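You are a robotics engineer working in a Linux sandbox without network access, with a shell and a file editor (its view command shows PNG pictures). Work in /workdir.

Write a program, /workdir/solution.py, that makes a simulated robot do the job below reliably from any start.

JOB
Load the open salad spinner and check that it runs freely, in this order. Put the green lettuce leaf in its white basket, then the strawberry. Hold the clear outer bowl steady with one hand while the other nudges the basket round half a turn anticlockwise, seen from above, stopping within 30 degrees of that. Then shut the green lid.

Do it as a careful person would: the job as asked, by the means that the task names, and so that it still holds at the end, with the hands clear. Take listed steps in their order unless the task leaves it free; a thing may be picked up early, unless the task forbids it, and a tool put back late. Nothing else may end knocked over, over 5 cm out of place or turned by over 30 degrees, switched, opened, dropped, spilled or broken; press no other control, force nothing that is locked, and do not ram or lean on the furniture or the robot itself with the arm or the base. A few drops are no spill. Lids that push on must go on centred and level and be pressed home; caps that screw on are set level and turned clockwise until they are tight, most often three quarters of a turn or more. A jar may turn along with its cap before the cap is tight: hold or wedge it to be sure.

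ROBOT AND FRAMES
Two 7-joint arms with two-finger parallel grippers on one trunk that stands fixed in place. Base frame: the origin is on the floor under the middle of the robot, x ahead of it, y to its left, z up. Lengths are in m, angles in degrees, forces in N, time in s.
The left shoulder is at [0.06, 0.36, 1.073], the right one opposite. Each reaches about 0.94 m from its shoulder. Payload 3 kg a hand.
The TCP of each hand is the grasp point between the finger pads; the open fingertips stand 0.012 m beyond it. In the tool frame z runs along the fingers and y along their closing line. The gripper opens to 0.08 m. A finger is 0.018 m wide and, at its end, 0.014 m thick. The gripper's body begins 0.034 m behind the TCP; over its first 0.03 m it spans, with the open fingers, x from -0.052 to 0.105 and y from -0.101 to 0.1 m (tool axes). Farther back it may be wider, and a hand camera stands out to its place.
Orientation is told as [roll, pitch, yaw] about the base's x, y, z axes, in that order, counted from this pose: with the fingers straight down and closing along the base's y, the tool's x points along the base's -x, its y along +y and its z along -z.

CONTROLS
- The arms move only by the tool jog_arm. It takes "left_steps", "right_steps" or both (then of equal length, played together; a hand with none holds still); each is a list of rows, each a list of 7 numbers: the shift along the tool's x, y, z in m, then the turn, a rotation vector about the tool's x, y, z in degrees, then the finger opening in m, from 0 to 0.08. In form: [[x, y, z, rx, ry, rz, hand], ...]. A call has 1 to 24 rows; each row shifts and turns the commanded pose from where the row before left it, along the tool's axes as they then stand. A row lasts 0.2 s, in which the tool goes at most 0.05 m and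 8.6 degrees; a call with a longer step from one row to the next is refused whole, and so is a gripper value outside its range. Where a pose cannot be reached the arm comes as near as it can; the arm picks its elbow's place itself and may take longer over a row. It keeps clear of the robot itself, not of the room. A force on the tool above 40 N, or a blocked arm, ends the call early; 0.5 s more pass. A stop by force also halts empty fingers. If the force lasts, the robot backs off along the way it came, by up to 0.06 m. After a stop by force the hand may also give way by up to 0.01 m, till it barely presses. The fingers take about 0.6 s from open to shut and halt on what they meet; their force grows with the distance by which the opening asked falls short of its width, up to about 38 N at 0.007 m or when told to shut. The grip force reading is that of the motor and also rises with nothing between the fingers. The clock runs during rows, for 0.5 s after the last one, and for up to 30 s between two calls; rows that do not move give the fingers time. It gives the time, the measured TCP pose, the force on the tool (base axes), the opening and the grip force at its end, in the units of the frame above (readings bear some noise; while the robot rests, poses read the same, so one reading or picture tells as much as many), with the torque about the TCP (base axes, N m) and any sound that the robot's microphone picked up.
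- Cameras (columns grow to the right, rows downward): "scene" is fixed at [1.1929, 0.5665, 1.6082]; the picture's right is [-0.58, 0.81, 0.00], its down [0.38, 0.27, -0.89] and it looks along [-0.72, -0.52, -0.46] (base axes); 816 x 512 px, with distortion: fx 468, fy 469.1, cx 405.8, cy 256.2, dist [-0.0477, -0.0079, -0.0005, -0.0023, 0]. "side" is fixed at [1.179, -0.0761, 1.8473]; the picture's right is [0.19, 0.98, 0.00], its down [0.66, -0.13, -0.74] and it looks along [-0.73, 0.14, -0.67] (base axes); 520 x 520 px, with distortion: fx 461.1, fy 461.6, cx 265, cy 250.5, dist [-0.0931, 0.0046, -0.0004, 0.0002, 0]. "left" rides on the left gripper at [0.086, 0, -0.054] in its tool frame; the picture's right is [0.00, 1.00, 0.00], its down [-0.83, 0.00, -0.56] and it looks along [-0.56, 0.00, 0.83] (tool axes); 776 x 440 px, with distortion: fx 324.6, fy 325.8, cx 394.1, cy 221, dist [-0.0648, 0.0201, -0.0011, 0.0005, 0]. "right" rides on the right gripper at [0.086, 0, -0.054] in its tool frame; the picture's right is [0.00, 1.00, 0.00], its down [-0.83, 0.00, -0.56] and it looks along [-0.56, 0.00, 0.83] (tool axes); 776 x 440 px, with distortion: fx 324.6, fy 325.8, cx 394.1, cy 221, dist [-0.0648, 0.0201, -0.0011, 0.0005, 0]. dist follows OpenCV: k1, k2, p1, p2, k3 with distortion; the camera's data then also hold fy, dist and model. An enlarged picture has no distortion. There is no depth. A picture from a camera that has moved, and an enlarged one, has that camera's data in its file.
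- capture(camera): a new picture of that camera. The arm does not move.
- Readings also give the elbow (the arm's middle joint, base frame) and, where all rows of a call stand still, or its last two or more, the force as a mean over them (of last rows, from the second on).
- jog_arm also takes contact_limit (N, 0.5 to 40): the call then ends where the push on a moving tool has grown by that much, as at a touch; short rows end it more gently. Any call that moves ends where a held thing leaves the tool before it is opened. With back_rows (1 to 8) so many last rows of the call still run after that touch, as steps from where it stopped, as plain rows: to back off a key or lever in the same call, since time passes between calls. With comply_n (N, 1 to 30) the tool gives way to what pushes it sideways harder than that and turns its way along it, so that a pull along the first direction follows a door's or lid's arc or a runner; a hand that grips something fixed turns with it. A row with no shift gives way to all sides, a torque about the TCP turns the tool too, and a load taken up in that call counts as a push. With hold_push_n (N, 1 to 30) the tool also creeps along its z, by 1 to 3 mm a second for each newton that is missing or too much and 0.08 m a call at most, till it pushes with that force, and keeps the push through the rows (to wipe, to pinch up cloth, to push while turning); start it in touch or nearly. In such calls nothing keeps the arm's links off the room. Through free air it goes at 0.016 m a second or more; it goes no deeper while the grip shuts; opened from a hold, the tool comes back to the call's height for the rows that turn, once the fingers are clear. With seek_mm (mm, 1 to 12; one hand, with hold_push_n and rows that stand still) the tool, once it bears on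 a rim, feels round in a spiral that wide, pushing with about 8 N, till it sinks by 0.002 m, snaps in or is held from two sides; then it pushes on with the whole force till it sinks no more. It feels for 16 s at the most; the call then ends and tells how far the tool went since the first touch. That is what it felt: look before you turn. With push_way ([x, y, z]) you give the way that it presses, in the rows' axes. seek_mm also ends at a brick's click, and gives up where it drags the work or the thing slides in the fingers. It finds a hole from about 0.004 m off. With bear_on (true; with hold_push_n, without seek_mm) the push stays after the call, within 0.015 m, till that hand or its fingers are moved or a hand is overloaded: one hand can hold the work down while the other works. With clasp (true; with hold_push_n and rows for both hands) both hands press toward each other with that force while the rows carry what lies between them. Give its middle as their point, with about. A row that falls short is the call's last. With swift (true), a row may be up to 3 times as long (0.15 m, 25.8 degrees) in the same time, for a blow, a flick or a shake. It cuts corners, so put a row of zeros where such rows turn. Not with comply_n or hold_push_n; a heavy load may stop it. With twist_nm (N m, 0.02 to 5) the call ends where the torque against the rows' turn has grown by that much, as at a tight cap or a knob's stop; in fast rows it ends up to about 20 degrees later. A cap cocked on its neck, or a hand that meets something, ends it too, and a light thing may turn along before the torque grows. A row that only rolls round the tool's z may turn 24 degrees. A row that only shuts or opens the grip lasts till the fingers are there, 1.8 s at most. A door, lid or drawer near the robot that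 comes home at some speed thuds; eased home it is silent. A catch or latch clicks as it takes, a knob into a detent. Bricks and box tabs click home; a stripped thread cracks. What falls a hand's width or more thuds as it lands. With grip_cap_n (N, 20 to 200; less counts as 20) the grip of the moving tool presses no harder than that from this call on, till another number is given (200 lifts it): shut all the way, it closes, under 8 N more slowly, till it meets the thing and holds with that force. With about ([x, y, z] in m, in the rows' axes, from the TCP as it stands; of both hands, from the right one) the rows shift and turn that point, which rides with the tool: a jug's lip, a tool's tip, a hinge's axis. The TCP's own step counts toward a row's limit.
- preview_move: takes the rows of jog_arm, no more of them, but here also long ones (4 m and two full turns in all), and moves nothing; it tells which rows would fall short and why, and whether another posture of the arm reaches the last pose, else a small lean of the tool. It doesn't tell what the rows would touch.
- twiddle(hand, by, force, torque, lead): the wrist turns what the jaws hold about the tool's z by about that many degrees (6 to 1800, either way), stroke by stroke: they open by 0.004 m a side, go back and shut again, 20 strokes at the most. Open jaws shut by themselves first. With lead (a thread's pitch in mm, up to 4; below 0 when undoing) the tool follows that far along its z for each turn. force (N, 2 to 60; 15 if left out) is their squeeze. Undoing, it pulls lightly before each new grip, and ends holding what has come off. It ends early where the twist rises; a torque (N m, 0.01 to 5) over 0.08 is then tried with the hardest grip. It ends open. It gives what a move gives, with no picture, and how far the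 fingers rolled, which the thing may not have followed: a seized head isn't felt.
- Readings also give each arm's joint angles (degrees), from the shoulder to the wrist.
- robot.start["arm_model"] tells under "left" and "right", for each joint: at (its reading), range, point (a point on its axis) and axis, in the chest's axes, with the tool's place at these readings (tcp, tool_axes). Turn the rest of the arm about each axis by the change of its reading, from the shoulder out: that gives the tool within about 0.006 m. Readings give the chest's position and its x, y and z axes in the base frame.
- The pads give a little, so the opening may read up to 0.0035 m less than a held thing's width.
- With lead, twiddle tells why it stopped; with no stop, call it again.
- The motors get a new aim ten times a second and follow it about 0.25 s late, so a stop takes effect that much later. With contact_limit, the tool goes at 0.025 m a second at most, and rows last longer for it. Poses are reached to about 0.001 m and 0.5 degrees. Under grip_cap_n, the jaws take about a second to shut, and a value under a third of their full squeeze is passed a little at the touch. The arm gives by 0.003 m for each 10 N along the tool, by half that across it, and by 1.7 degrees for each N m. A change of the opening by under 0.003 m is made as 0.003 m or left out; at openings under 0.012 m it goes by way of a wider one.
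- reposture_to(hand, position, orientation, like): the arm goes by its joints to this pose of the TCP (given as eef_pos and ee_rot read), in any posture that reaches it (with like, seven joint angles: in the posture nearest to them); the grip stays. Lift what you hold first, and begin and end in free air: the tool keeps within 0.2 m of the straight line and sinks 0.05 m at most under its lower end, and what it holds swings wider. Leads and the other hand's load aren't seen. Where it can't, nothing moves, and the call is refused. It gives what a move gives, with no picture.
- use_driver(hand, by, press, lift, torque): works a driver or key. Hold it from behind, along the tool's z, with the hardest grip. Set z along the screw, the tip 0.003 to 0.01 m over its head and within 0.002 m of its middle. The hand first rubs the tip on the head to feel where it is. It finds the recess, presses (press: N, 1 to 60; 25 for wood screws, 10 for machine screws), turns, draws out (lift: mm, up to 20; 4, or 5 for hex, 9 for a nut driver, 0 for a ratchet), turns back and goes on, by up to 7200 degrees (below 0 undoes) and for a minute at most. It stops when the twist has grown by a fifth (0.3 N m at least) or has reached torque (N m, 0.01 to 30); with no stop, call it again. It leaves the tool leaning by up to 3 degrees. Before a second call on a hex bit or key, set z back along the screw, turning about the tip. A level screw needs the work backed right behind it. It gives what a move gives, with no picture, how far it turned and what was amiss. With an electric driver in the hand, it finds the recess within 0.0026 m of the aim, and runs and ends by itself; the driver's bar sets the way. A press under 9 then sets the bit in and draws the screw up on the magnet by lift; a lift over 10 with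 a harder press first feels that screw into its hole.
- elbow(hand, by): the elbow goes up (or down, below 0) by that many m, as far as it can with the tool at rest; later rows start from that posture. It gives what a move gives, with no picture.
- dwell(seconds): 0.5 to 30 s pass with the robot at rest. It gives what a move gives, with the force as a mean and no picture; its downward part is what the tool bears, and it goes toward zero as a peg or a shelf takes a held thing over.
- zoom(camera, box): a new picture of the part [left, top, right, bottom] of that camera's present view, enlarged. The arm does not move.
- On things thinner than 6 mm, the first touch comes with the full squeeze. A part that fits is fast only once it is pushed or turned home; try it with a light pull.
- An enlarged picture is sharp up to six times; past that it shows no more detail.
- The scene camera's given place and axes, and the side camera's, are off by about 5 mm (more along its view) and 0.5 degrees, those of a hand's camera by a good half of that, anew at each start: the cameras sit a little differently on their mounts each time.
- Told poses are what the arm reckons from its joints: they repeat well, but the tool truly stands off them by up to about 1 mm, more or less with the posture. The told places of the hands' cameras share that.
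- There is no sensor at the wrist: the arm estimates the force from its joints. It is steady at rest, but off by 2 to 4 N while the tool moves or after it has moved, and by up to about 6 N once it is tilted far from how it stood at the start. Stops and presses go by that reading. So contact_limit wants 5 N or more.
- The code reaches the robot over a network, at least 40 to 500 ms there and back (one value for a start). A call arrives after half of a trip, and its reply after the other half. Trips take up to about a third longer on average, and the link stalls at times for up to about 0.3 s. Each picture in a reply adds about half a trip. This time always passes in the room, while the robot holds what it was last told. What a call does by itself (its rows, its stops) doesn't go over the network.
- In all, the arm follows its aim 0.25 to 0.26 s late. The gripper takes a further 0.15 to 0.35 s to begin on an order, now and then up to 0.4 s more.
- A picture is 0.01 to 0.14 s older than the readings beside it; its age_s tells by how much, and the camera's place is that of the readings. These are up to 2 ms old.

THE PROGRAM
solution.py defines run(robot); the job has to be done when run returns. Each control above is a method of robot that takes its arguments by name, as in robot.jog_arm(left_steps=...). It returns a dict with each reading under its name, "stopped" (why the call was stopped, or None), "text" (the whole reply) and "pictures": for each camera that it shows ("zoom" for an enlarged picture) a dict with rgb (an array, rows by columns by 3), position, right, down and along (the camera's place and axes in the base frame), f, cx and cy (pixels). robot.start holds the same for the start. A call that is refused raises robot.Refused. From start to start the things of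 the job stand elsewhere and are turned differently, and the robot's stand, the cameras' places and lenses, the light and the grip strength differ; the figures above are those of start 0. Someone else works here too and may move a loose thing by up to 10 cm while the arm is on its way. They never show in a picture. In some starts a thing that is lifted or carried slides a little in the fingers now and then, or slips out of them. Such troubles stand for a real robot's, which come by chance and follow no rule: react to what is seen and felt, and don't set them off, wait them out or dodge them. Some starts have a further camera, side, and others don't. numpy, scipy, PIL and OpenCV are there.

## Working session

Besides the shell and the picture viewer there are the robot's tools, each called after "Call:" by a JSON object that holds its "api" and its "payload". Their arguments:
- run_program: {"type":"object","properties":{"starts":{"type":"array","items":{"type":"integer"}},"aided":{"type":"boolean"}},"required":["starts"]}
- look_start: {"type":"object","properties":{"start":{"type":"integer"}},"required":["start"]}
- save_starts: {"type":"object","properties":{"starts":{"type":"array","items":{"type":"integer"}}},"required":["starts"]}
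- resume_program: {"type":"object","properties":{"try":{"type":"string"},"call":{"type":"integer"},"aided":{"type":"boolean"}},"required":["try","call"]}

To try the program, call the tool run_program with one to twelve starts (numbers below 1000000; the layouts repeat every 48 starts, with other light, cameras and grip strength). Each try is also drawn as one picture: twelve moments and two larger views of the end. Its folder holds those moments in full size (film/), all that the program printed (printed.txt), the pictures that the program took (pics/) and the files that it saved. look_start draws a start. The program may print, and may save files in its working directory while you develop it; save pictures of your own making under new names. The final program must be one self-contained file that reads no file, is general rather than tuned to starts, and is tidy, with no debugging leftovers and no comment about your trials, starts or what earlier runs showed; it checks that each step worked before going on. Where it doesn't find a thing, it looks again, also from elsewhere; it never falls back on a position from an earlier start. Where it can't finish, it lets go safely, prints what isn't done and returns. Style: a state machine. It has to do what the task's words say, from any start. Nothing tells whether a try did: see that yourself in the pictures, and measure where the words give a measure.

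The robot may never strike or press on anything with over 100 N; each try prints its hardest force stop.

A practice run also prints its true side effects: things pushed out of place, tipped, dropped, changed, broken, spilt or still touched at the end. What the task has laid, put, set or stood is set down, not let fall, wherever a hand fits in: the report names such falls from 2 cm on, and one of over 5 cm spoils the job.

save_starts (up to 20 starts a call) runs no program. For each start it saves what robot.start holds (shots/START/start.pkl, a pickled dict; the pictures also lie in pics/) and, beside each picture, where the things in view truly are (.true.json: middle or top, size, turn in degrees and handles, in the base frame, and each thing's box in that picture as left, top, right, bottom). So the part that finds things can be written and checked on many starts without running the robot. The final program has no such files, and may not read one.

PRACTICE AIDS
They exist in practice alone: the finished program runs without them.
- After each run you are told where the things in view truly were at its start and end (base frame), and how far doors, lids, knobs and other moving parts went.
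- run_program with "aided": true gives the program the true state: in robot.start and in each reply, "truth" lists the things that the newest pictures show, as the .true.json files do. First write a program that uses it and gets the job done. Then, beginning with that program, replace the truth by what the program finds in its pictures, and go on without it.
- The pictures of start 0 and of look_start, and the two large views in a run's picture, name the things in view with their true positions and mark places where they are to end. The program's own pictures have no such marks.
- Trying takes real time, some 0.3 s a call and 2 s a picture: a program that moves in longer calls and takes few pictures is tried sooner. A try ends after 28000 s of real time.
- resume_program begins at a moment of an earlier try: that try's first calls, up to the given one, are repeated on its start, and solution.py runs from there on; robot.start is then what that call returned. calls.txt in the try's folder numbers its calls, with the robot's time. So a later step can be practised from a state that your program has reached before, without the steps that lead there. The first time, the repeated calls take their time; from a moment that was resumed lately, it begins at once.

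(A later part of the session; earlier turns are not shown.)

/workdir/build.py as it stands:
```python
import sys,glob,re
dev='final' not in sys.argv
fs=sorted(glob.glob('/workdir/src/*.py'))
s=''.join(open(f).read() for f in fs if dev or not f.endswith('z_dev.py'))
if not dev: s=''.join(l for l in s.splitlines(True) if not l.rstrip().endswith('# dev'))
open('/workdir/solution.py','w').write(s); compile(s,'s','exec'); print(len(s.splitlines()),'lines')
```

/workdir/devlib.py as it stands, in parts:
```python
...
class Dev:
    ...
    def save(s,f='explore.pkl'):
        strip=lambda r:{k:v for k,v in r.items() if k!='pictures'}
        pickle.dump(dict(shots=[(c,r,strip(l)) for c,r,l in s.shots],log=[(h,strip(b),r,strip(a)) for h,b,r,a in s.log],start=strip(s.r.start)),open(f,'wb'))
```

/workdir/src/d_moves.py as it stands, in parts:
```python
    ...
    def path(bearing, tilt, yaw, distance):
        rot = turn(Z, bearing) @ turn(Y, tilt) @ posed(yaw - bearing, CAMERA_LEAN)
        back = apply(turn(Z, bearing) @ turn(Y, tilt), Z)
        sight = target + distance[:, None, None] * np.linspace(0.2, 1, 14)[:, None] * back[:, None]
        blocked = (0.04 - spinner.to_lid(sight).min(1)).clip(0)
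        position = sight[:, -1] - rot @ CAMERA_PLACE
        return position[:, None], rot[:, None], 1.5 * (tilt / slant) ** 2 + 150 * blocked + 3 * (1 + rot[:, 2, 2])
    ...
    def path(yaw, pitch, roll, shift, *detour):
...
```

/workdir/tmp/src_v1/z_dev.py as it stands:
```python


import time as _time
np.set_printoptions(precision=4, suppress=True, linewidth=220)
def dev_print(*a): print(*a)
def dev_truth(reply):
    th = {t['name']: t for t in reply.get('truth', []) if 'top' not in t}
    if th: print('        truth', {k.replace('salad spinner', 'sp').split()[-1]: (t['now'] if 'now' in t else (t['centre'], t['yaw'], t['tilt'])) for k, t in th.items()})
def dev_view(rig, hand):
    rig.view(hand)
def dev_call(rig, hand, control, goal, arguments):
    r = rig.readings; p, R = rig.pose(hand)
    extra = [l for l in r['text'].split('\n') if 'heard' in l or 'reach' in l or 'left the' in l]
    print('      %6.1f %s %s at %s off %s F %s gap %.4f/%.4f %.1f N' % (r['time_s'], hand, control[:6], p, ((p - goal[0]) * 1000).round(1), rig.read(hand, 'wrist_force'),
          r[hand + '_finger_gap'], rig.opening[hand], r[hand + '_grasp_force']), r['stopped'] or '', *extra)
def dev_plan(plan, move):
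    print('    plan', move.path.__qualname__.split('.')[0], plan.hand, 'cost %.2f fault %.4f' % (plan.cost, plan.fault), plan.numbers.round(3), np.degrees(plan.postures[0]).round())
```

```bash
cd /workdir; cat src/f_job.py
```

```text
# ---------------------------------------------------------------- the job

OTHER = {"left": "right", "right": "left"}
TOUCH = 6.0                           # N: what stops a guarded move
GENTLE = 1.2                          # N: a grip that holds the food, well short of denting it
FAINT = 0.8                           # N: the least grip force that tells of something between the fingers
LEEWAY = 0.05                         # how far a hand that takes food may at first reach past what is known to be free
PATIENCE = 12                         # how often a state may be entered, for each food and after them
LOOKOUTS = [(hand, outward) for outward in (0, -30, 35) for hand in HANDS]
SURROUNDINGS = np.array([(0, 0.25, 0), (0, -0.25, 0), (0, 0.45, 0), (0, -0.45, 0), (-0.2, 0, 0), (0.2, 0, 0)])


class Job:
    """A state machine: each state does one step, checks it, and gives the next state."""

    def __init__(self, robot):
        self.rig = Rig(robot)
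        self.rng = np.random.default_rng(0)
        self.views = self.rig.first_views
        self.spinner = None
        self.lying = {}               # where each food was last seen on the counter
        self.clear_spots = []         # places on the counter that are known to be free of other things
        self.grasp = None             # the plan by which the food in hand was taken
        self.load = ()                # spheres round that food (tool frame)
        self.holder = None            # the hand on the bowl's rim
        self.next_plan = None         # what one state has planned for the next
        self.way_out = {}             # for each hand that is among things, the poses that lead out
        self.loaded = []
        self.contents = self.contents_at_first = None
        self.turned = 0.0
        self.leeway = LEEWAY          # shrinks after a bump

    def run(self):
        state, visits = self.survey, Counter()
        while state:
            visits[state, self.food] += 1
            if visits[state, self.food] > PATIENCE:
                state = self.give_up
            dev_state(self, state)  # dev
            try:
                state = state()
            except (Trouble, self.rig.robot.Refused) as trouble:
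                print(f"{state.__name__}: {trouble}")
                state = None if state == self.give_up else self.recover
        undone = [f"putting the {food.name} in the basket" for food in (LEAF, BERRY) if food not in self.loaded]
        undone += ["turning the basket"] * self.needs_turn + ["shutting the lid"] * (not self.lid_shut)
        print("Not done: " + ", ".join(undone) + "." if undone else "The job is done.")
        dev_end(self)  # dev

    @property
    def food(self):
        """The food whose turn it is."""
        return next((food for food in (LEAF, BERRY) if food not in self.loaded), None)

    @property
    def needs_turn(self):
        return bool(abs(self.turned - np.pi) > rad(15))

    @property
    def lid_shut(self):
        return self.spinner is not None and self.spinner.lid < rad(20)

    # ------------------------------------------------------------ moving

    def world(self, hand, other_postures=None, without=None):
        other = self.rig.arms[OTHER[hand]]
        outline = other.outline(self.rig.posture(other.hand) if other_postures is None else other_postures)
        lying = [ball for food, seen in self.lying.items() if food is not without for ball in food.balls(seen)]
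        return World(self.rig.arms[hand], outline, self.spinner, lying, self.clear_spots)

    def plan(self, hand, move, beside=None, present=None, without=None):
        """The best plan for a move, with the other arm at rest or in the postures beside."""
        world = self.world(hand, resting(self.rig.arms[OTHER[hand]]) if beside is None else beside, without)
        plan = search(world, move, self.rig.posture(hand) if present is None else present, self.rng)
        dev_plan(plan, move)  # dev
        return plan

    def adapt(self, plan, move, without=None):
        """A plan like this one that suits the move as it now is."""
        world, present = self.world(plan.hand, without=without), self.rig.posture(plan.hand)
        same = assess(world, move, plan.numbers[None], present[None], present, 8)[0]
        if same.fault > plan.fault + 0.001:
            same = min(same, refine(world, move, [same], present, self.rng, spread=0.03), key=lambda plan: plan.rank)
        if not same.usable or same.cost > plan.cost + 1:
            same = min(same, search(world, move, present, self.rng), key=lambda plan: plan.rank)
        dev_plan(same, move)  # dev
        return same

    def travel(self, hand, goal):
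        """Take an arm through free air to a posture."""
        arm, start = self.rig.arms[hand], self.rig.posture(hand)
        if effort(goal - start) < 0.02:
            return
        load = self.load if self.carries(hand) else ()
        chain = route(self.world(hand), start, goal, self.rng, self.rig.opening[hand], load)
        if chain is None:
            raise Trouble(f"no clear way for the {hand} arm")
        for a, b in zip(chain, chain[1:]):
            stops = np.linspace(a, b, int(effort(b - a) / 0.8) + 2)
            for before, after in zip(stops, stops[1:]):
                if norm(arm.outline(self.rig.posture(hand)) - arm.outline(before)).max() > 0.05:
                    raise Trouble(f"the {hand} arm took another posture")
                self.rig.swing(hand, after)
                self.check_load()

    def park(self, hand):
        self.travel(hand, resting(self.rig.arms[hand]))

    def begin(self, plan, make_move, look, without=None):
        """Go to a plan's start and look from there, till what is seen no longer changes it much.  Gives the plan."""
        for _ in range(4):
            if not plan.usable:
                raise Trouble(f"the {plan.hand} hand has no room for it")
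            self.travel(plan.hand, plan.postures[0])
            look(plan.hand)
            plan = self.adapt(plan, make_move(), without)
            if plan.usable and effort(plan.postures[0] - self.rig.posture(plan.hand)) < 0.1:
                return plan
        raise Trouble("things keep moving")

    def enter(self, plan, first, last, short=0.0):
        """Go along a part of a plan, noting the way back.  A touch may stop the hand that much short of its end."""
        positions, rots = plan.positions[:last + 1], plan.rots[:last + 1]
        why = self.rig.jog(plan.hand, positions[first:], rots[first:], contact_limit=TOUCH)
        left = norm(positions - self.rig.told[plan.hand][0])
        passed = max(np.argmin(left), 1)
        self.way_out[plan.hand] = positions[passed - 1::-1], rots[passed - 1::-1]
        if why and left[-1] > short:
            stray = self.world(plan.hand).stray(*self.rig.arms[plan.hand].spheres(self.rig.posture(plan.hand), HULL))
            self.leeway = max(stray - 0.03, 0.005)
            raise Trouble(why)

    def withdraw(self, hand):
        """Back a hand out along the way it came."""
        if hand in self.way_out:
            positions, rots = self.way_out.pop(hand)
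            why = self.rig.jog(hand, positions, rots, step=0.015)
            if why and SLIP in why:
                reached = np.argmin(norm(positions - self.rig.told[hand][0]))
                why = self.rig.jog(hand, positions[reached:], rots[reached:], contact_limit=TOUCH)
            if why:
                raise Trouble(why)

    def let_go(self, hand):
        self.rig.grip(hand, self.rig.gap(hand) + 0.012)
        if self.carries(hand):
            self.grasp = None
        self.withdraw(hand)

    def carries(self, hand):
        return self.grasp is not None and self.grasp.hand == hand

    def squeeze(self, hand, food, load):
        """Close on soft food till a light touch holds it: each try backs off, and ends a millimetre narrower."""
        aim = min(food.width + np.abs(load[:, 1]).max() + 0.002, self.rig.opening[hand] - 3 * JAW_STEP - 0.0005)
        for _ in range(60):
            self.rig.grip(hand, aim + 2 * JAW_STEP)
            while (before := self.rig.gap(hand)) > aim + JAW_STEP - 0.0005:
                if self.rig.narrow(hand) > GENTLE or before - self.rig.gap(hand) < JAW_STEP - 0.0007:
                    return
            aim = self.rig.gap(hand) - 0.001
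            if aim < 0.7 * food.width:
                break
        raise Trouble(f"the {food.name} is not between the fingers")

    def still_carries(self):
        """Whether the food is in hand: by touch, or else by sight."""
        hand = self.grasp.hand
        if self.rig.read(hand, "grasp_force") < FAINT:
            if not between_fingers(self.rig.view(hand), self.food, *self.rig.pose(hand)):
                self.grasp = None
        return self.grasp is not None

    def check_load(self):
        if self.grasp and not self.still_carries():
            raise Trouble(f"the {self.food.name} has slipped out")

    def check_pinch(self, *_):
        if not 0.001 < self.rig.gap(self.holder) < 0.008:
            raise Trouble("the bowl is not held")

    # ------------------------------------------------------------ looking

    def look_at(self, target, distances, slant):
        """A picture of a place, from whichever hand can get one."""
        for hand in sorted(HANDS, key=lambda hand: norm(self.rig.pose(hand)[0] - target)):
            plan = self.plan(hand, looking(target, self.spinner, distances, slant))
            if plan.rank < 8:
                self.park(OTHER[hand])
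                self.travel(hand, plan.postures[0])
                return self.rig.view(hand)
        return None

    def set_spinner(self, spinner):
        if spinner is None:
            raise Trouble("the spinner is not where it was")
        self.spinner = spinner
        dev_spinner(spinner)  # dev

    def check_ring(self, hand):
        self.set_spinner(centre_on_ring(self.rig.view(hand), self.spinner))

    def check_tab(self, hand):
        """Set the lid's place right from a close picture.  Failing that, see from afar that it is still there."""
        seen = face_by_lid(self.rig.view(hand), self.spinner)
        if seen or not any(face_by_lid(view, self.spinner) for view in self.rig.fixed_views()):
            self.set_spinner(seen)

    def check_food(self, hand):
        """Set the food's place right from a close picture."""
        food, before = self.food, self.lying[self.food]
        seen = [s for s in sightings(self.rig.view(hand), food, self.spinner)
                if norm(s.position - before.position) < 0.15]
        if not seen:
            raise Trouble(f"the {food.name} is not where it was")
        seen = max(seen, key=lambda s: s.weight)
        turned = wrap(2 * (seen.axis - before.axis)) / 2
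        self.note(food, replace(seen, axis=before.axis + turned * (abs(turned) > 0.4 * food.askew)))

    def note(self, food, seen):
        self.lying[food] = seen
        self.clear_spots.append(seen.position)
        dev_food(food, seen)  # dev

    # ------------------------------------------------------------ states

    def survey(self):
        """Find the spinner, and the food as far as it shows."""
        known = self.spinner
        for hand, outward in [(None, None)] + LOOKOUTS:
            if hand:
                self.park(OTHER[hand])
                self.travel(hand, resting(self.rig.arms[hand], outward))
                self.views.append(self.rig.view(hand))
            spinner, score = find_spinner(self.views, known)
            dev_print("    spinner score %.2f" % score)  # dev
            if known and spinner.is_like(known):
                self.set_spinner(known)
                break
            if score > 0.5 or self.spinner is None:
                self.set_spinner(spinner)
            if score > 1.4:
                break
        else:
            self.spinner = known or self.spinner
            raise Trouble("the spinner is nowhere to be seen")
        self.lying = {}
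        for food in (LEAF, BERRY):
            if food not in self.loaded and not (self.grasp and food is self.food):
                seen = find_food(self.views, food, self.spinner)
                if seen and seen.eyes > 1:
                    self.note(food, seen)
        return self.choose()

    def choose(self):
        """The state for the first step that is still to do."""
        if self.lid_shut:
            return self.give_up if self.food or self.needs_turn else self.retire
        if self.grasp:
            return self.place
        if self.food:
            return self.pick if self.food in self.lying else self.seek
        if not self.contents:
            return self.inspect
        return self.hold if self.needs_turn else self.shut

    def seek(self):
        """Look for the food from above: in the basket, where it seems to lie, and all round the spinner."""
        food, views = self.food, []
        self.inspect()
        if self.food is not food:
            return self.choose()
        hint = find_food(self.views, food, self.spinner)
        spots = sorted(self.spinner.centre + COUNTER_Z * Z + SURROUNDINGS, key=self.spinner.to_lid)
        for target in ([hint.position] if hint else []) + spots:
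            views += filter(None, [self.look_at(target, (0.4, 0.55), rad(35))])
            seen = find_food(views, food, self.spinner)
            if seen and seen.weight > 0.5:
                self.note(food, seen)
                return self.pick
        raise Trouble(f"the {food.name} is nowhere to be seen")

    def grasping(self):
        return grasping(self.food, self.lying[self.food], self.leeway)

    def as_held(self, grasp):
        """Spheres round the food that a grasp takes, in the tool frame."""
        balls = self.food.balls(self.lying[self.food])
        return np.c_[(balls[:, :3] - grasp.positions[-1]) @ grasp.rots[-1], balls[:, 3]]

    def placing(self, load):
        taken = [self.contents.length_of(food) for food in self.loaded if self.contents.holds(food)]
        return placing(self.food, load, self.spinner, taken)

    def pick(self):
        """Take the food with the hand that can best take it and put it in."""
        food, options = self.food, []
        for hand in sorted(HANDS, key=lambda hand: norm(self.rig.arms[hand].shoulder - self.lying[food].position)):
            grasp = self.plan(hand, self.grasping(), without=food)
            if grasp.usable:
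                place = self.plan(hand, self.placing(self.as_held(grasp)), present=grasp.postures[0], without=food)
                options.append((grasp, place))
                if sum(plan.rank for plan in options[-1]) < 6:
                    break
        if not options:
            self.leeway += 0.01
            raise Trouble(f"the {food.name} is out of reach")
        grasp, place = min(options, key=lambda pair: 2 * pair[0].rank + pair[1].rank)
        hand = grasp.hand
        self.park(OTHER[hand])
        self.rig.grip(hand, self.grasping().opening)
        grasp = self.begin(grasp, self.grasping, self.check_food, food)
        aim = self.lying[food]
        self.enter(grasp, 0, 3)
        self.check_food(hand)
        if food.has_moved(aim, self.lying[food]):
            raise Trouble(f"the {food.name} has been moved")
        self.enter(grasp, 4, 5, short=0.004)
        self.squeeze(hand, food, self.as_held(grasp))
        self.grasp, self.load, self.next_plan = grasp, self.as_held(grasp), place
        del self.lying[food]
        self.withdraw(hand)
        self.check_load()
        return self.place

    def place(self):
        """Lower the food into the basket and let go of it there."""
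        hand = self.grasp.hand
        plan, self.next_plan = self.next_plan or self.plan(hand, self.placing(self.load)), None
        plan = self.begin(plan, lambda: self.placing(self.load), self.check_ring)
        self.enter(plan, 0, 6, short=0.015)
        dev_view(self.rig, hand)  # dev
        self.let_go(hand)
        return self.inspect

    def inspect(self):
        """Look into the basket: what lies in it, and how far it has gone round."""
        self.leeway = LEEWAY
        view = self.look_at(self.spinner.centre + FLOOR_Z * Z, (0.28, 0.42), rad(22))
        self.set_spinner(view and centre_on_ring(view, self.spinner))
        self.set_spinner(face_by_lid(view, self.spinner) or self.spinner)
        self.contents = Contents(view, self.spinner)
        self.loaded = [food for food in (LEAF, BERRY) if food in self.loaded or self.contents.holds(food)]
        if not self.food:
            self.contents_at_first = self.contents_at_first or self.contents
            self.turned = self.contents.turned_since(self.contents_at_first, self.turned)
        dev_contents(self, self.contents)  # dev
        return self.choose()

    def plan_both(self, holder):
        """Plans for one hand to hold the bowl and the other to nudge the basket, clear of each other."""
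        hands, moves, samples = (holder, OTHER[holder]), (holding(self.spinner), nudging(self.spinner)), []
        for hand, move in zip(hands, moves):
            world = self.world(hand, resting(self.rig.arms[OTHER[hand]]))
            samples.append(sample(world, move, self.rig.posture(hand), self.rng)[:250])
        nudgers = np.array([self.rig.arms[hands[1]].outline(plan.postures[[2, 5]]) for plan in samples[1]])
        costs = np.array([plan.cost + 150 * plan.fault for plan in samples[1]])

        def together(hold):
            outline = self.rig.arms[holder].outline(hold.postures[-1])
            room = (to_spheres(nudgers[..., :3], outline) - nudgers[..., 3]).min(1)
            return hold.cost + 150 * hold.fault + (costs + 80 * (0.05 - room).clip(0)).min()

        nudge = self.plan(hands[1], moves[1], min(samples[0], key=together).postures[-1])
        return self.plan(holder, moves[0], nudge.postures[[0, 2, 5]]), nudge

    def pairings(self):
        """Pairs of plans for holding and nudging: the likeliest, and then one for each place on the rim."""
        yield min(map(self.plan_both, HANDS), key=joint_rank)
        holds = [self.plan(hand, holding(self.spinner, FLAT * np.array([flat + 0.1, flat + 0.9])))
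                 for hand in HANDS for flat in range(1, 11)]
        for hold in self.rng.permutation([hold for hold in holds if hold.fault < 0.001]):
            yield hold, self.plan(OTHER[hold.hand], nudging(self.spinner), hold.postures[-1])

    def hold(self):
        """Pinch the rim of the outer bowl."""
        options = []
        for pair in self.pairings():
            options.append(pair)
            if all(plan.sound for plan in pair):
                break
        hold, nudge = min(options, key=joint_rank)
        self.holder, self.next_plan = hold.hand, nudge
        self.park(nudge.hand)
        self.rig.grip(hold.hand, holding(self.spinner).opening)
        hold = self.begin(hold, lambda: holding(self.spinner), self.check_ring)
        self.enter(hold, 0, 3, short=0.002)
        self.rig.grip(hold.hand, 0.0)
        self.check_pinch()
        return self.nudge

    def nudge(self):
        """Feel for the basket's ring, and take it round in short strokes by what is missing of half a turn."""
        hand, self.contents = self.next_plan.hand, None
        self.rig.grip(hand, 0.0)
        plan = self.begin(self.next_plan, lambda: nudging(self.spinner), self.check_pinch)
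        self.enter(plan, 0, 1)
        self.way_out[hand] = plan.positions[1::-1], plan.rots[1::-1]
        spot, rot = plan.positions[2], plan.rots[2]
        touched = self.rig.jog(hand, [spot - 0.008 * Z], [rot], step=0.002, contact_limit=5)
        height = self.rig.told[hand][0][2] - spot[2]
        if not touched or height > 0.004:
            raise Trouble("the basket's ring was not felt")
        self.rig.move(hand, [spot + 0.012 * Z], [rot])
        spot = spot + (min(height, 0.001) - 0.0012) * Z
        count = int(abs(np.pi - self.turned) / STROKE + 0.9)
        stroke = (np.pi - self.turned) / count
        swings = turn(Z, STROKE / 2 + stroke * np.linspace(-0.5, 0.5, 11))
        arc, rots = self.spinner.centre + swings @ (spot - self.spinner.centre), swings @ rot
        for _ in range(count):
            self.rig.move(hand, arc[[5, 0, 0, 0, 0]] + np.outer((0.012, 0.012, 0.003, 0, 0), Z), rots[[5, 0, 0, 0, 0]])
            self.turned += stroke
            self.rig.move(hand, arc, rots)
            self.rig.move(hand, arc[-1] + np.outer((0.003, 0.012), Z), rots[[-1, -1]])
            self.check_pinch()
        self.next_plan = None
        self.withdraw(hand)
        self.park(hand)
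        self.let_go(self.holder)
        return self.inspect

    def shutting(self):
        return shutting(self.spinner, (0.0, rad(40)))

    def shut(self):
        """Lead the lid down by its tab, and ease it home."""
        plan = min((self.plan(hand, self.shutting()) for hand in HANDS), key=lambda plan: plan.rank)
        hand = plan.hand
        self.park(OTHER[hand])
        self.rig.grip(hand, self.shutting().opening)
        plan = self.begin(plan, self.shutting, self.check_tab)
        self.enter(plan, 0, 2)
        self.rig.grip(hand, TAB_WIDTH + 0.004)
        if self.rig.grip(hand, TAB_WIDTH - 0.002) < 2:
            raise Trouble("the lid's tab is not between the fingers")
        dev_view(self.rig, hand)  # dev
        if not self.rig.jog(hand, plan.positions[3:-2], plan.rots[3:-2], step=0.012):
            dev_view(self.rig, hand)  # dev
            self.rig.jog(hand, [plan.positions[-2] - 0.005 * Z], [plan.rots[-2]], step=0.003, contact_limit=TOUCH)
        dev_view(self.rig, hand)  # dev
        position, rot = self.rig.told[hand]
        self.way_out[hand] = [position - 0.05 * rot[:, 2]], [rot]
        self.spinner = replace(self.spinner, lid=0.0)
        self.let_go(hand)
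        return self.check_lid

    def check_lid(self):
        views = self.rig.fixed_views() + [self.rig.view(hand) for hand in HANDS]
        self.spinner = replace(self.spinner, lid=lid_angle(views, self.spinner))
        view = self.look_at(self.spinner.centre + HINGE_Z * Z, (0.3, 0.45), rad(45))
        self.spinner = replace(self.spinner, lid=lid_angle(views + [view] * bool(view), self.spinner))
        dev_print("    lid angle", np.degrees(self.spinner.lid))  # dev
        return self.choose()

    def retire(self):
        for hand in HANDS:
            self.park(hand)

    def free_hands(self):
        """Get the hands out of whatever they were doing.  Food that is held stays in hand."""
        self.next_plan = None
        for hand in reversed(list(self.way_out)):
            if self.carries(hand) and self.still_carries():
                self.withdraw(hand)
            else:
                self.let_go(hand)
        if self.grasp:
            self.still_carries()

    def recover(self):
        """Free the hands and take stock again."""
        self.free_hands()
        if self.spinner.lid < rad(45):
            return self.check_lid
        self.views = self.rig.fixed_views() + [self.rig.view(hand) for hand in HANDS]
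        return self.survey

    def give_up(self):
        """Put back what is in hand, and clear away."""
        self.free_hands()
        if self.grasp:
            self.travel(self.grasp.hand, self.grasp.postures[0])
            self.enter(self.grasp, 0, 5, short=0.03)
            self.let_go(self.grasp.hand)
        return self.retire()


def run(robot):
    Job(robot).run()
```

```bash
cd /workdir; ls runs/053_start493/pics/*.png | xargs -n1 basename | tr '\n' ' '; echo; head -100 runs/053_start493/calls.txt | awk '{printf "%s:%s:%s ", $1,$2,substr($4,1,3)}'; python - <<'E'
import glob, os
from PIL import Image, ImageDraw
fs=[f for f in sorted(glob.glob('runs/053_start493/pics/*_right.png'))][1:7]
sheet=Image.new('RGB',(776*2,440*3))
for i,f in enumerate(fs):
    im=Image.open(f).convert('RGB'); d=ImageDraw.Draw(im); d.rectangle([0,0,130,12],fill='black'); d.text((2,0),os.path.basename(f),fill='yellow')
    sheet.paste(im,(776*(i%2),440*(i//2)))
sheet.save('tmp/s493.png')
E
```

```text
000_left.png 000_right.png 000_scene.png 000_side.png 011_right.png 013_right.png 016_right.png 105_scene.png 106_side.png 107_left.png 108_right.png 117_left.png 118_scene.png 119_side.png 120_left.png 121_right.png 122_scene.png 123_side.png 124_left.png 125_right.png 126_scene.png 127_side.png 128_left.png 129_right.png 130_scene.png 131_side.png 132_left.png 133_right.png 134_scene.png 135_side.png 136_left.png 137_right.png 138_scene.png 139_side.png 140_left.png 141_right.png 142_scene.png 143_side.png 144_left.png 145_right.png 146_scene.png 147_side.png 148_left.png 149_right.png 150_scene.png 151_side.png 152_left.png 153_right.png 154_scene.png 155_side.png 156_left.png 157_right.png 158_scene.png 159_side.png 160_left.png 161_right.png 
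1:8.9:rep 2:10.9:rep 3:12.3:jog 4:14.9:rep 5:17.0:rep 6:19.2:rep 7:20.9:rep 8:21.1:cap 9:22.8:rep 10:23.0:cap 11:26.7:jog 12:26.9:cap 13:29.1:jog 14:31.2:jog 15:32.5:jog 16:33.8:jog 17:35.3:jog 18:36.7:jog 19:38.0:jog 20:39.5:jog 21:40.8:jog 22:42.1:jog 23:43.6:jog 24:44.9:jog 25:46.2:jog 26:47.9:jog 27:49.2:jog 28:50.5:jog 29:52.2:jog 30:53.5:jog 31:55.3:jog 32:57.0:jog 33:58.3:jog 34:59.6:jog 35:61.1:jog 36:62.4:jog 37:63.7:jog 38:65.4:jog 39:66.7:jog 40:68.0:jog 41:69.5:jog 42:70.8:jog 43:72.1:jog 44:73.2:dwe 45:74.9:jog 46:76.2:jog 47:77.5:jog 48:79.2:jog 49:80.5:jog 50:81.8:jog 51:83.3:jog 52:84.6:jog 53:86.0:jog 54:87.5:jog 55:88.7:jog 56:90.0:jog 57:91.5:jog 58:92.9:jog 59:94.2:jog 60:96.1:jog 61:97.3:jog 62:98.7:jog 63:100.1:jog 64:101.4:jog 65:102.7:jog 66:103.9:dwe 67:105.1:dwe 68:106.3:dwe 69:107.5:dwe 70:109.2:jog 71:110.6:jog 72:111.9:jog 73:113.3:jog 74:114.7:jog 75:116.0:jog 76:117.7:jog 77:119.0:jog 78:120.3:jog 79:121.9:jog 80:123.2:jog 81:124.6:jog 82:126.3:jog 83:129.0:jog 84:129.2:cap 85:129.5:cap 86:129.9:cap 87:130.2:cap 88:134.8:rep 89:136.6:rep 90:138.7:rep 91:140.5:rep 92:142.2:rep 93:144.0:rep 94:144.2:cap 95:152.9:cap 96:153.2:cap 97:153.5:cap 98:153.9:cap 99:162.2:cap 100:162.6:cap 
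```

View /workdir/tmp/s493.png

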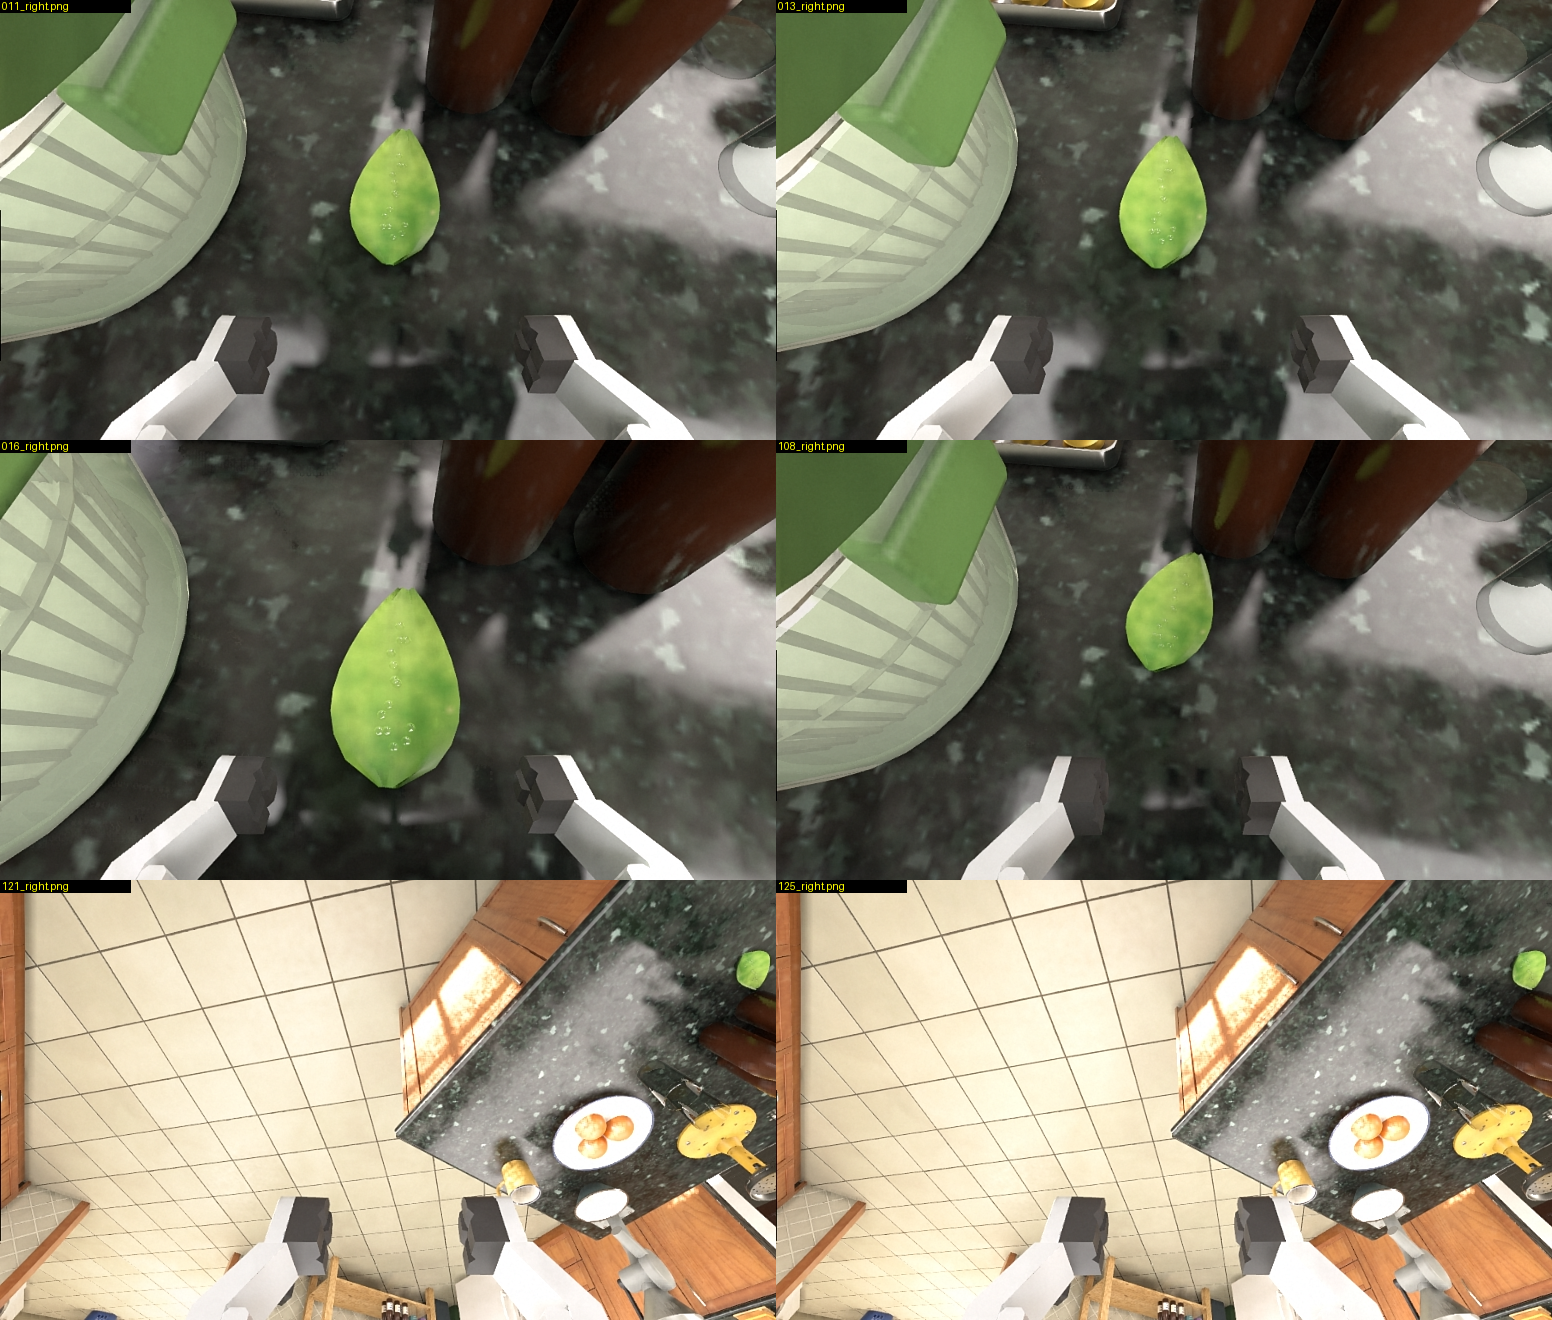

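```bash
cd /workdir; cp -r src tmp/src_052; python build.py; cat grips.sh
```

```text
1589 lines
#!/bin/bash
# gripper history round each food pick: gap:force
for r in "$@"; do echo "== $r"; awk '/^STATE (pick|place)/{if($2=="pick")printf "\n"; printf "[%s] ",$2; on=1; next} /^STATE/{on=0} /slipped|moved|between/{printf "<%s> ",$0} on && /gap/{for(i=1;i<=NF;i++) if($i=="gap"){split($(i+1),a,"/"); if(a[1]<0.05 && ($(i+2)>=0.25 || last)){printf "%s%.1f:%s%s ", ($3=="repost"?"r":""), a[1]*1000,$(i+2), ($0~/heard/?"(thud)":""); last=1} else last=0}}' $r/printed.txt; echo; done
```

Call:
{"api": "run_program", "payload": {"starts": [493,510,501,496,487], "aided": true}}

```text
start 493: the program ran to its end; ended at 240 s after 132 calls; force stops 0; side effects: none; picture: runs/054_start493/film.png
truly, at the start (base frame, m): lettuce leaf middle [0.805, -0.265, 0.904], turned 96.0 degrees; salad spinner basket top [0.781, -0.065, 0.916], turned -177.0 degrees; strawberry middle [0.683, 0.195, 0.914], turned 88.0 degrees; salad spinner middle [0.781, -0.072, 0.964], turned -177.0 degrees; salad spinner basket middle [0.781, -0.065, 0.947], turned to -0.0 degrees (shut 0.0, open 360.0); salad spinner lid middle [0.791, -0.238, 1.158], turned to 105.0 degrees (shut 0.0, open 105.0); salad spinner crank middle [0.793, -0.273, 1.103], turned to -0.0 degrees (shut 0.0, open 360.0)
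truly, at the end (base frame, m): lettuce leaf middle [0.826, -0.266, 0.904], turned 83.0 degrees; salad spinner basket top [0.781, -0.065, 0.916], turned -177.0 degrees; strawberry middle [0.683, 0.195, 0.914], turned 88.0 degrees; salad spinner middle [0.781, -0.072, 0.964], turned -177.0 degrees; salad spinner basket middle [0.781, -0.065, 0.947], turned to -0.0 degrees (shut 0.0, open 360.0); salad spinner lid middle [0.791, -0.238, 1.158], turned to 105.0 degrees (shut 0.0, open 105.0)
truly, parts that move: salad spinner basket turns from 0 (shut) to 360 (open) degrees: -0 at the start, -0 to -0 on the way, -0 at the end; salad spinner lid turns from 0 (shut) to 105 (open) degrees: 105 at the start, 105 to 105 on the way, 105 at the end; salad spinner crank turns from 0 (shut) to 360 (open) degrees: -0 at the start, -0 to -0 on the way, -0 at the end; food dehydrator heat dial turns from 0 (shut) to 180 (open) degrees: 0 at the start, 0 to 0 on the way, 0 at the end
eft repost at [0.3352 0.5035 1.4671] off [-0.   0.3  0. ] F [ 1.  -0.1  0.8] gap 0.0799/0.0799 0.1 N 
       239.9 left repost at [0.2374 0.6138 1.4668] off [-0.3 -0.2 -0.4] F [ 1.9 -1.7  0.3] gap 0.0799/0.0799 0.0 N 
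Not done: putting the lettuce leaf in the basket, putting the strawberry in the basket, turning the basket, shutting the lid.
                                                                                                                                                                                                                                                                                                                                                                                                                                                                                                                                                                                                                                                                                                                                                                                                                                                                                                                                                                                                                                                                                                                                                                                                                                                                                                                                                                                                                                                                                                                                                                                                                                                                                                                                                                                                                                                                                                                                                                            
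STATES survey pick recover survey pick recover survey pick recover survey pick recover survey pick recover survey pick recover survey pick recover survey pick recover survey pick recover survey pick recover survey pick recover survey pick recover give_up

start 510: the program ran to its end; ended at 640 s after 384 calls; force stops 0; side effects: none; picture: runs/054_start510/film.png
truly, at the start (base frame, m): lettuce leaf middle [0.79, -0.352, 0.904], turned -174.0 degrees; salad spinner basket top [0.626, -0.126, 0.916], turned -177.0 degrees; strawberry middle [0.661, 0.288, 0.914], turned 158.0 degrees; salad spinner middle [0.626, -0.133, 0.964], turned -177.0 degrees; salad spinner basket middle [0.626, -0.126, 0.947], turned to 0.0 degrees (shut 0.0, open 360.0); salad spinner lid middle [0.634, -0.298, 1.158], turned to 105.0 degrees (shut 0.0, open 105.0); salad spinner crank middle [0.636, -0.334, 1.103], turned to 0.0 degrees (shut 0.0, open 360.0)
truly, at the end (base frame, m): salad spinner middle [0.626, -0.132, 0.964], turned -178.0 degrees; salad spinner basket middle [0.626, -0.125, 0.947], turned to 180.4 degrees (shut 0.0, open 360.0); salad spinner lid middle [0.626, -0.123, 1.029], turned to -0.0 degrees (shut 0.0, open 105.0); food dehydrator heat dial middle [0.16, 0.816, 1.137], turned to 0.0 degrees (shut 0.0, open 180.0)
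truly, parts that move: salad spinner basket turns from 0 (shut) to 360 (open) degrees: 0 at the start, -0.2 to 180.2 on the way, 180.2 at the end; salad spinner lid turns from 0 (shut) to 105 (open) degrees: 105 at the start, -0 to 105 on the way, -0 at the end; salad spinner crank turns from 0 (shut) to 360 (open) degrees: 0 at the start, 0 to 0 on the way, -0 at the end; food dehydrator heat dial turns from 0 (shut) to 180 (open) degrees: 0 at the start, 0 to 0 on the way, 0 at the end; bottle capper ram slides from -2 (shut) to 54 (open) mm: -0 at the start, -0 to -0 on the way, -0 at the end; cutlery top drawer slides from 0 (shut) to 380 (open) mm: 0 at the start, 0 to 0 on the way, 0 at the end; cutlery second drawer slides from 0 (shut) to 380 (open) mm: 0 at the start, 0 to 0 on the way, 0 at the end; salad spinner basket turns from 0 (shut) to 360 (open) degrees: 180.2 at the start, 180.2 to 180.5 on the way, 180.4 at the end
6  1.389 ] off [-0.4 -0.3  0.2] F [ 0.4  0.8 -0.2] gap 0.0620/0.0619 0.1 N 
    POSTURE asked [ -6.  -1.   7.  75. -13.  98. -87.] got [  4.  -1.  -3.  75. -14.  98. -87.]
       638.0 right repost at [ 0.4309 -0.574   1.4357] off [-0.6  0.  -0.1] F [1.5 1.4 0.2] gap 0.0620/0.0619 0.1 N 
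       639.9 right repost at [ 0.2378 -0.6141  1.4666] off [-0.2 -0.3 -0.4] F [ 1.5  0.9 -0.1] gap 0.0620/0.0619 0.0 N 
The job is done.
                                                                                                                                                                                                                                                                                                                                                                                                                                                                                                                                                                                                                                                                                                                                                                                                                                                                                                                                                                                                                                                                                                                                                                                                                                                                                                                                                                                                                                                                                                                                                                                                                                                                                                                                                                                                                                                                                                                                                                            
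STATES survey pick recover survey pick recover survey pick recover survey pick recover survey pick place inspect pick place inspect hold nudge inspect shut check_lid retire

start 501: the program ran to its end; ended at 357 s after 181 calls; force stops 0; side effects: none; picture: runs/054_start501/film.png
truly, at the start (base frame, m): lettuce leaf middle [0.733, -0.27, 0.904], turned -46.0 degrees; salad spinner basket top [0.655, 0.193, 0.916], turned 9.0 degrees; strawberry middle [0.741, 0.407, 0.914], turned 150.0 degrees; salad spinner middle [0.654, 0.201, 0.964], turned 9.0 degrees; salad spinner basket middle [0.655, 0.193, 0.947], turned to -0.0 degrees (shut 0.0, open 360.0); salad spinner lid middle [0.628, 0.364, 1.158], turned to 105.0 degrees (shut 0.0, open 105.0)
truly, at the end (base frame, m): lettuce leaf middle [0.633, 0.159, 0.92], turned 36.0 degrees; strawberry middle [0.694, 0.174, 0.93], turned 41.0 degrees; salad spinner middle [0.655, 0.198, 0.964], turned 10.0 degrees; salad spinner basket middle [0.656, 0.191, 0.947], turned to 180.2 degrees (shut 0.0, open 360.0); salad spinner lid middle [0.657, 0.189, 1.029], turned to -0.0 degrees (shut 0.0, open 105.0)
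truly, parts that move: salad spinner basket turns from 0 (shut) to 360 (open) degrees: -0 at the start, -0.1 to 180.8 on the way, 180.7 at the end; salad spinner lid turns from 0 (shut) to 105 (open) degrees: 105 at the start, -0 to 105 on the way, -0 at the end; salad spinner crank turns from 0 (shut) to 360 (open) degrees: -0 at the start, -0 to -0 on the way, 0 at the end; cutlery top drawer slides from 0 (shut) to 380 (open) mm: 0 at the start, 0 to 0 on the way, 0 at the end; food dehydrator door turns from 0 (shut) to 110 (open) degrees: 0 at the start, 0 to 0 on the way, 0 at the end; cutlery second drawer slides from 0 (shut) to 380 (open) mm: 0 at the start, 0 to 0 on the way, 0 at the end; salad spinner basket turns from 0 (shut) to 360 (open) degrees: 180.7 at the start, 180.7 to 180.7 on the way, 180.7 at the end; salad spinner basket turns from 0 (shut) to 360 (open) degrees: 180.5 at the start, 180.2 to 180.5 on the way, 180.2 at the end
 -126.]
       352.0 left repost at [0.6885 0.199  1.3392] off [-0.1  0.1  0.5] F [-0.1  1.5 -2.2] gap 0.0618/0.0620 0.1 N 
    lid angle 0.0
STATE retire 352.0
       354.7 left repost at [0.5185 0.5275 1.4223] off [-0.9  0.8  0.7] F [ 0.3  0.3 -0.1] gap 0.0618/0.0620 0.1 N 
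    POSTURE asked [-25.  -5.  10.  73. -12. 107. -63.] got [-15.  -5.   1.  73. -13. 107. -62.]
       357.1 left repost at [0.2367 0.614  1.4673] off [-0.8 -0.1  0.3] F [ 0.5 -0.1  0. ] gap 0.0618/0.0620 0.0 N 
The job is done.
                                                                                                                                                                                                                                                                                                                                                                                                                                                                                                                                                                                                                                                                                                                                                                                                                                                                                                                                                                                                                                                                                                                                                                                                                                                                                                                                                                                                                                                                                                                                                                                                                                                                                                                                                                                                                                                                                                                                                                            
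STATES survey pick place inspect pick place inspect hold nudge inspect shut check_lid retire

start 496: the program ran to its end; ended at 311 s after 152 calls; force stops 0; side effects: none; picture: runs/054_start496/film.png
truly, at the start (base frame, m): lettuce leaf middle [0.56, -0.193, 0.904], turned 109.0 degrees; salad spinner basket top [0.625, 0.033, 0.916], turned -71.0 degrees; strawberry middle [0.754, 0.445, 0.914], turned -116.0 degrees; salad spinner middle [0.632, 0.035, 0.964], turned -71.0 degrees; salad spinner basket middle [0.625, 0.033, 0.947], turned to -0.0 degrees (shut 0.0, open 360.0); salad spinner lid middle [0.788, 0.09, 1.158], turned to 105.0 degrees (shut 0.0, open 105.0)
truly, at the end (base frame, m): lettuce leaf middle [0.605, -0.003, 0.92], turned -119.0 degrees; salad spinner middle [0.63, 0.031, 0.964], turned -69.0 degrees; salad spinner basket middle [0.623, 0.028, 0.947], turned to 176.4 degrees (shut 0.0, open 360.0); salad spinner lid middle [0.621, 0.027, 1.029], turned to -0.0 degrees (shut 0.0, open 105.0)
truly, parts that move: salad spinner basket turns from 0 (shut) to 360 (open) degrees: -0 at the start, -0 to -0 on the way, -0 at the end; salad spinner lid turns from 0 (shut) to 105 (open) degrees: 105 at the start, -0 to 105 on the way, -0 at the end; basin cupboard left door turns from 0 (shut) to 102 (open) degrees: 0 at the start, 0 to 0 on the way, 0 at the end; cutlery top drawer slides from 0 (shut) to 380 (open) mm: 0 at the start, 0 to 0 on the way, 0 at the end; cutlery second drawer slides from 0 (shut) to 380 (open) mm: 0 at the start, 0 to 0 on the way, 0 at the end; salad spinner basket turns from 0 (shut) to 360 (open) degrees: -0.1 at the start, -0.1 to 176.4 on the way, 176.4 at the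 end; salad spinner basket turns from 0 (shut) to 360 (open) degrees: -0.1 at the start, -0.4 to 176.9 on the way, 176.7 at the end; salad spinner basket turns from 0 (shut) to 360 (open) degrees: -0.1 at the start, -0.1 to -0.1 on the way, -0.1 at the end
 0.1 N 
    lid angle 0.0
STATE retire 305.1
       307.3 left repost at [0.5863 0.35   1.3822] off [-0.7  1.2  0.5] F [ 0.3 -0.2 -0.4] gap 0.0618/0.0619 0.0 N 
    POSTURE asked [ -2.   2.  12.  72. -20. 106. -52.] got [  6.   1.   3.  72. -20. 106. -52.]
       309.2 left repost at [0.4356 0.5524 1.432 ] off [ 0.2  1.2 -0.6] F [ 2.7 -1.   0.5] gap 0.0618/0.0619 0.1 N 
       310.9 left repost at [0.2365 0.6136 1.4679] off [-1.3 -0.1  0.8] F [ 0.5 -2.1  1.5] gap 0.0618/0.0619 0.0 N 
The job is done.
                                                                                                                                                                                                                                                                                                                                                                                                                                                                                                                                                                                                                                                                                                                                                                                                                                                                                                                                                                                                                                                                                                                                                                                                                                                                                                                                                                                                                                                                                                                                                                                                                                                                                                     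                                                                                                                                                                                                                                                                       
STATES survey pick place inspect pick place inspect hold nudge inspect shut check_lid retire

start 487: the program ran to its end; ended at 320 s after 177 calls; force stops 0; side effects: none; picture: runs/054_start487/film.png
truly, at the start (base frame, m): lettuce leaf middle [0.683, -0.415, 0.904], turned -78.0 degrees; salad spinner basket top [0.807, 0.116, 0.916], turned 83.0 degrees; strawberry middle [0.793, 0.397, 0.914], turned 125.0 degrees; salad spinner middle [0.8, 0.117, 0.964], turned 83.0 degrees; salad spinner basket middle [0.807, 0.116, 0.947], turned to 0.0 degrees (shut 0.0, open 360.0); salad spinner lid middle [0.636, 0.139, 1.158], turned to 105.0 degrees (shut 0.0, open 105.0)
truly, at the end (base frame, m): lettuce leaf middle [0.829, 0.155, 0.92], turned -169.0 degrees; salad spinner middle [0.803, 0.118, 0.964], turned 81.0 degrees; salad spinner basket middle [0.811, 0.117, 0.947], turned to 178.0 degrees (shut 0.0, open 360.0); salad spinner lid middle [0.813, 0.117, 1.029], turned to -0.0 degrees (shut 0.0, open 105.0); food dehydrator heat dial middle [0.21, 0.916, 1.137], turned to 0.0 degrees (shut 0.0, open 180.0)
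truly, parts that move: salad spinner basket turns from 0 (shut) to 360 (open) degrees: 0 at the start, 0 to 0.1 on the way, 0.1 at the end; salad spinner lid turns from 0 (shut) to 105 (open) degrees: 105 at the start, -0 to 105 on the way, -0 at the end; food dehydrator heat dial turns from 0 (shut) to 180 (open) degrees: 0 at the start, 0 to 0 on the way, 0 at the end; salad spinner crank turns from 0 (shut) to 360 (open) degrees: -0 at the start, -0.5 to -0 on the way, -0.5 at the end; cutlery top drawer slides from 0 (shut) to 380 (open) mm: 0 at the start, 0 to 0 on the way, 0 at the end; soda maker locking bolt slides from 0 (shut) to 22 (open) mm: 0 at the start, 0 to 0 on the way, 0 at the end; food dehydrator door turns from 0 (shut) to 110 (open) degrees: 0 at the start, 0 to 0 on the way, 0 at the end; cutlery second drawer slides from 0 (shut) to 380 (open) mm: 0 at the start, 0 to 0 on the way, 0 at the end
 left repost at [0.7967 0.1229 1.3027] off [-0.3  0.2  0.1] F [ 0.7 -2.7 -2.7] gap 0.0619/0.0619 0.0 N 
    lid angle 4.0
STATE retire 313.5
       315.8 left repost at [0.6981 0.4244 1.3873] off [-0.3  0.2  0.2] F [ 0.9  0.9 -2.1] gap 0.0619/0.0619 0.1 N 
       317.9 left repost at [0.4783 0.6018 1.4433] off [-0.2  0.4 -0.1] F [-1.3 -0.5 -2.2] gap 0.0619/0.0619 0.1 N 
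       320.2 left repost at [0.2378 0.6143 1.4668] off [-0.   0.4 -0.3] F [ 1.6 -0.1  0. ] gap 0.0619/0.0619 0.1 N 
The job is done.
                                                                                                                                                                                                                                                                                                                                                                                                                                                                                                                                                                                                                                                                                                                                                                                                                                                                                                                                                                                                                                                                                                                                                                                                                                                                                                                                                                                                                                                                                                                                                                                                                                                                                                                                                                                                                                                                                                                                                                            
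STATES survey pick place inspect pick place inspect hold nudge inspect shut check_lid retire
```

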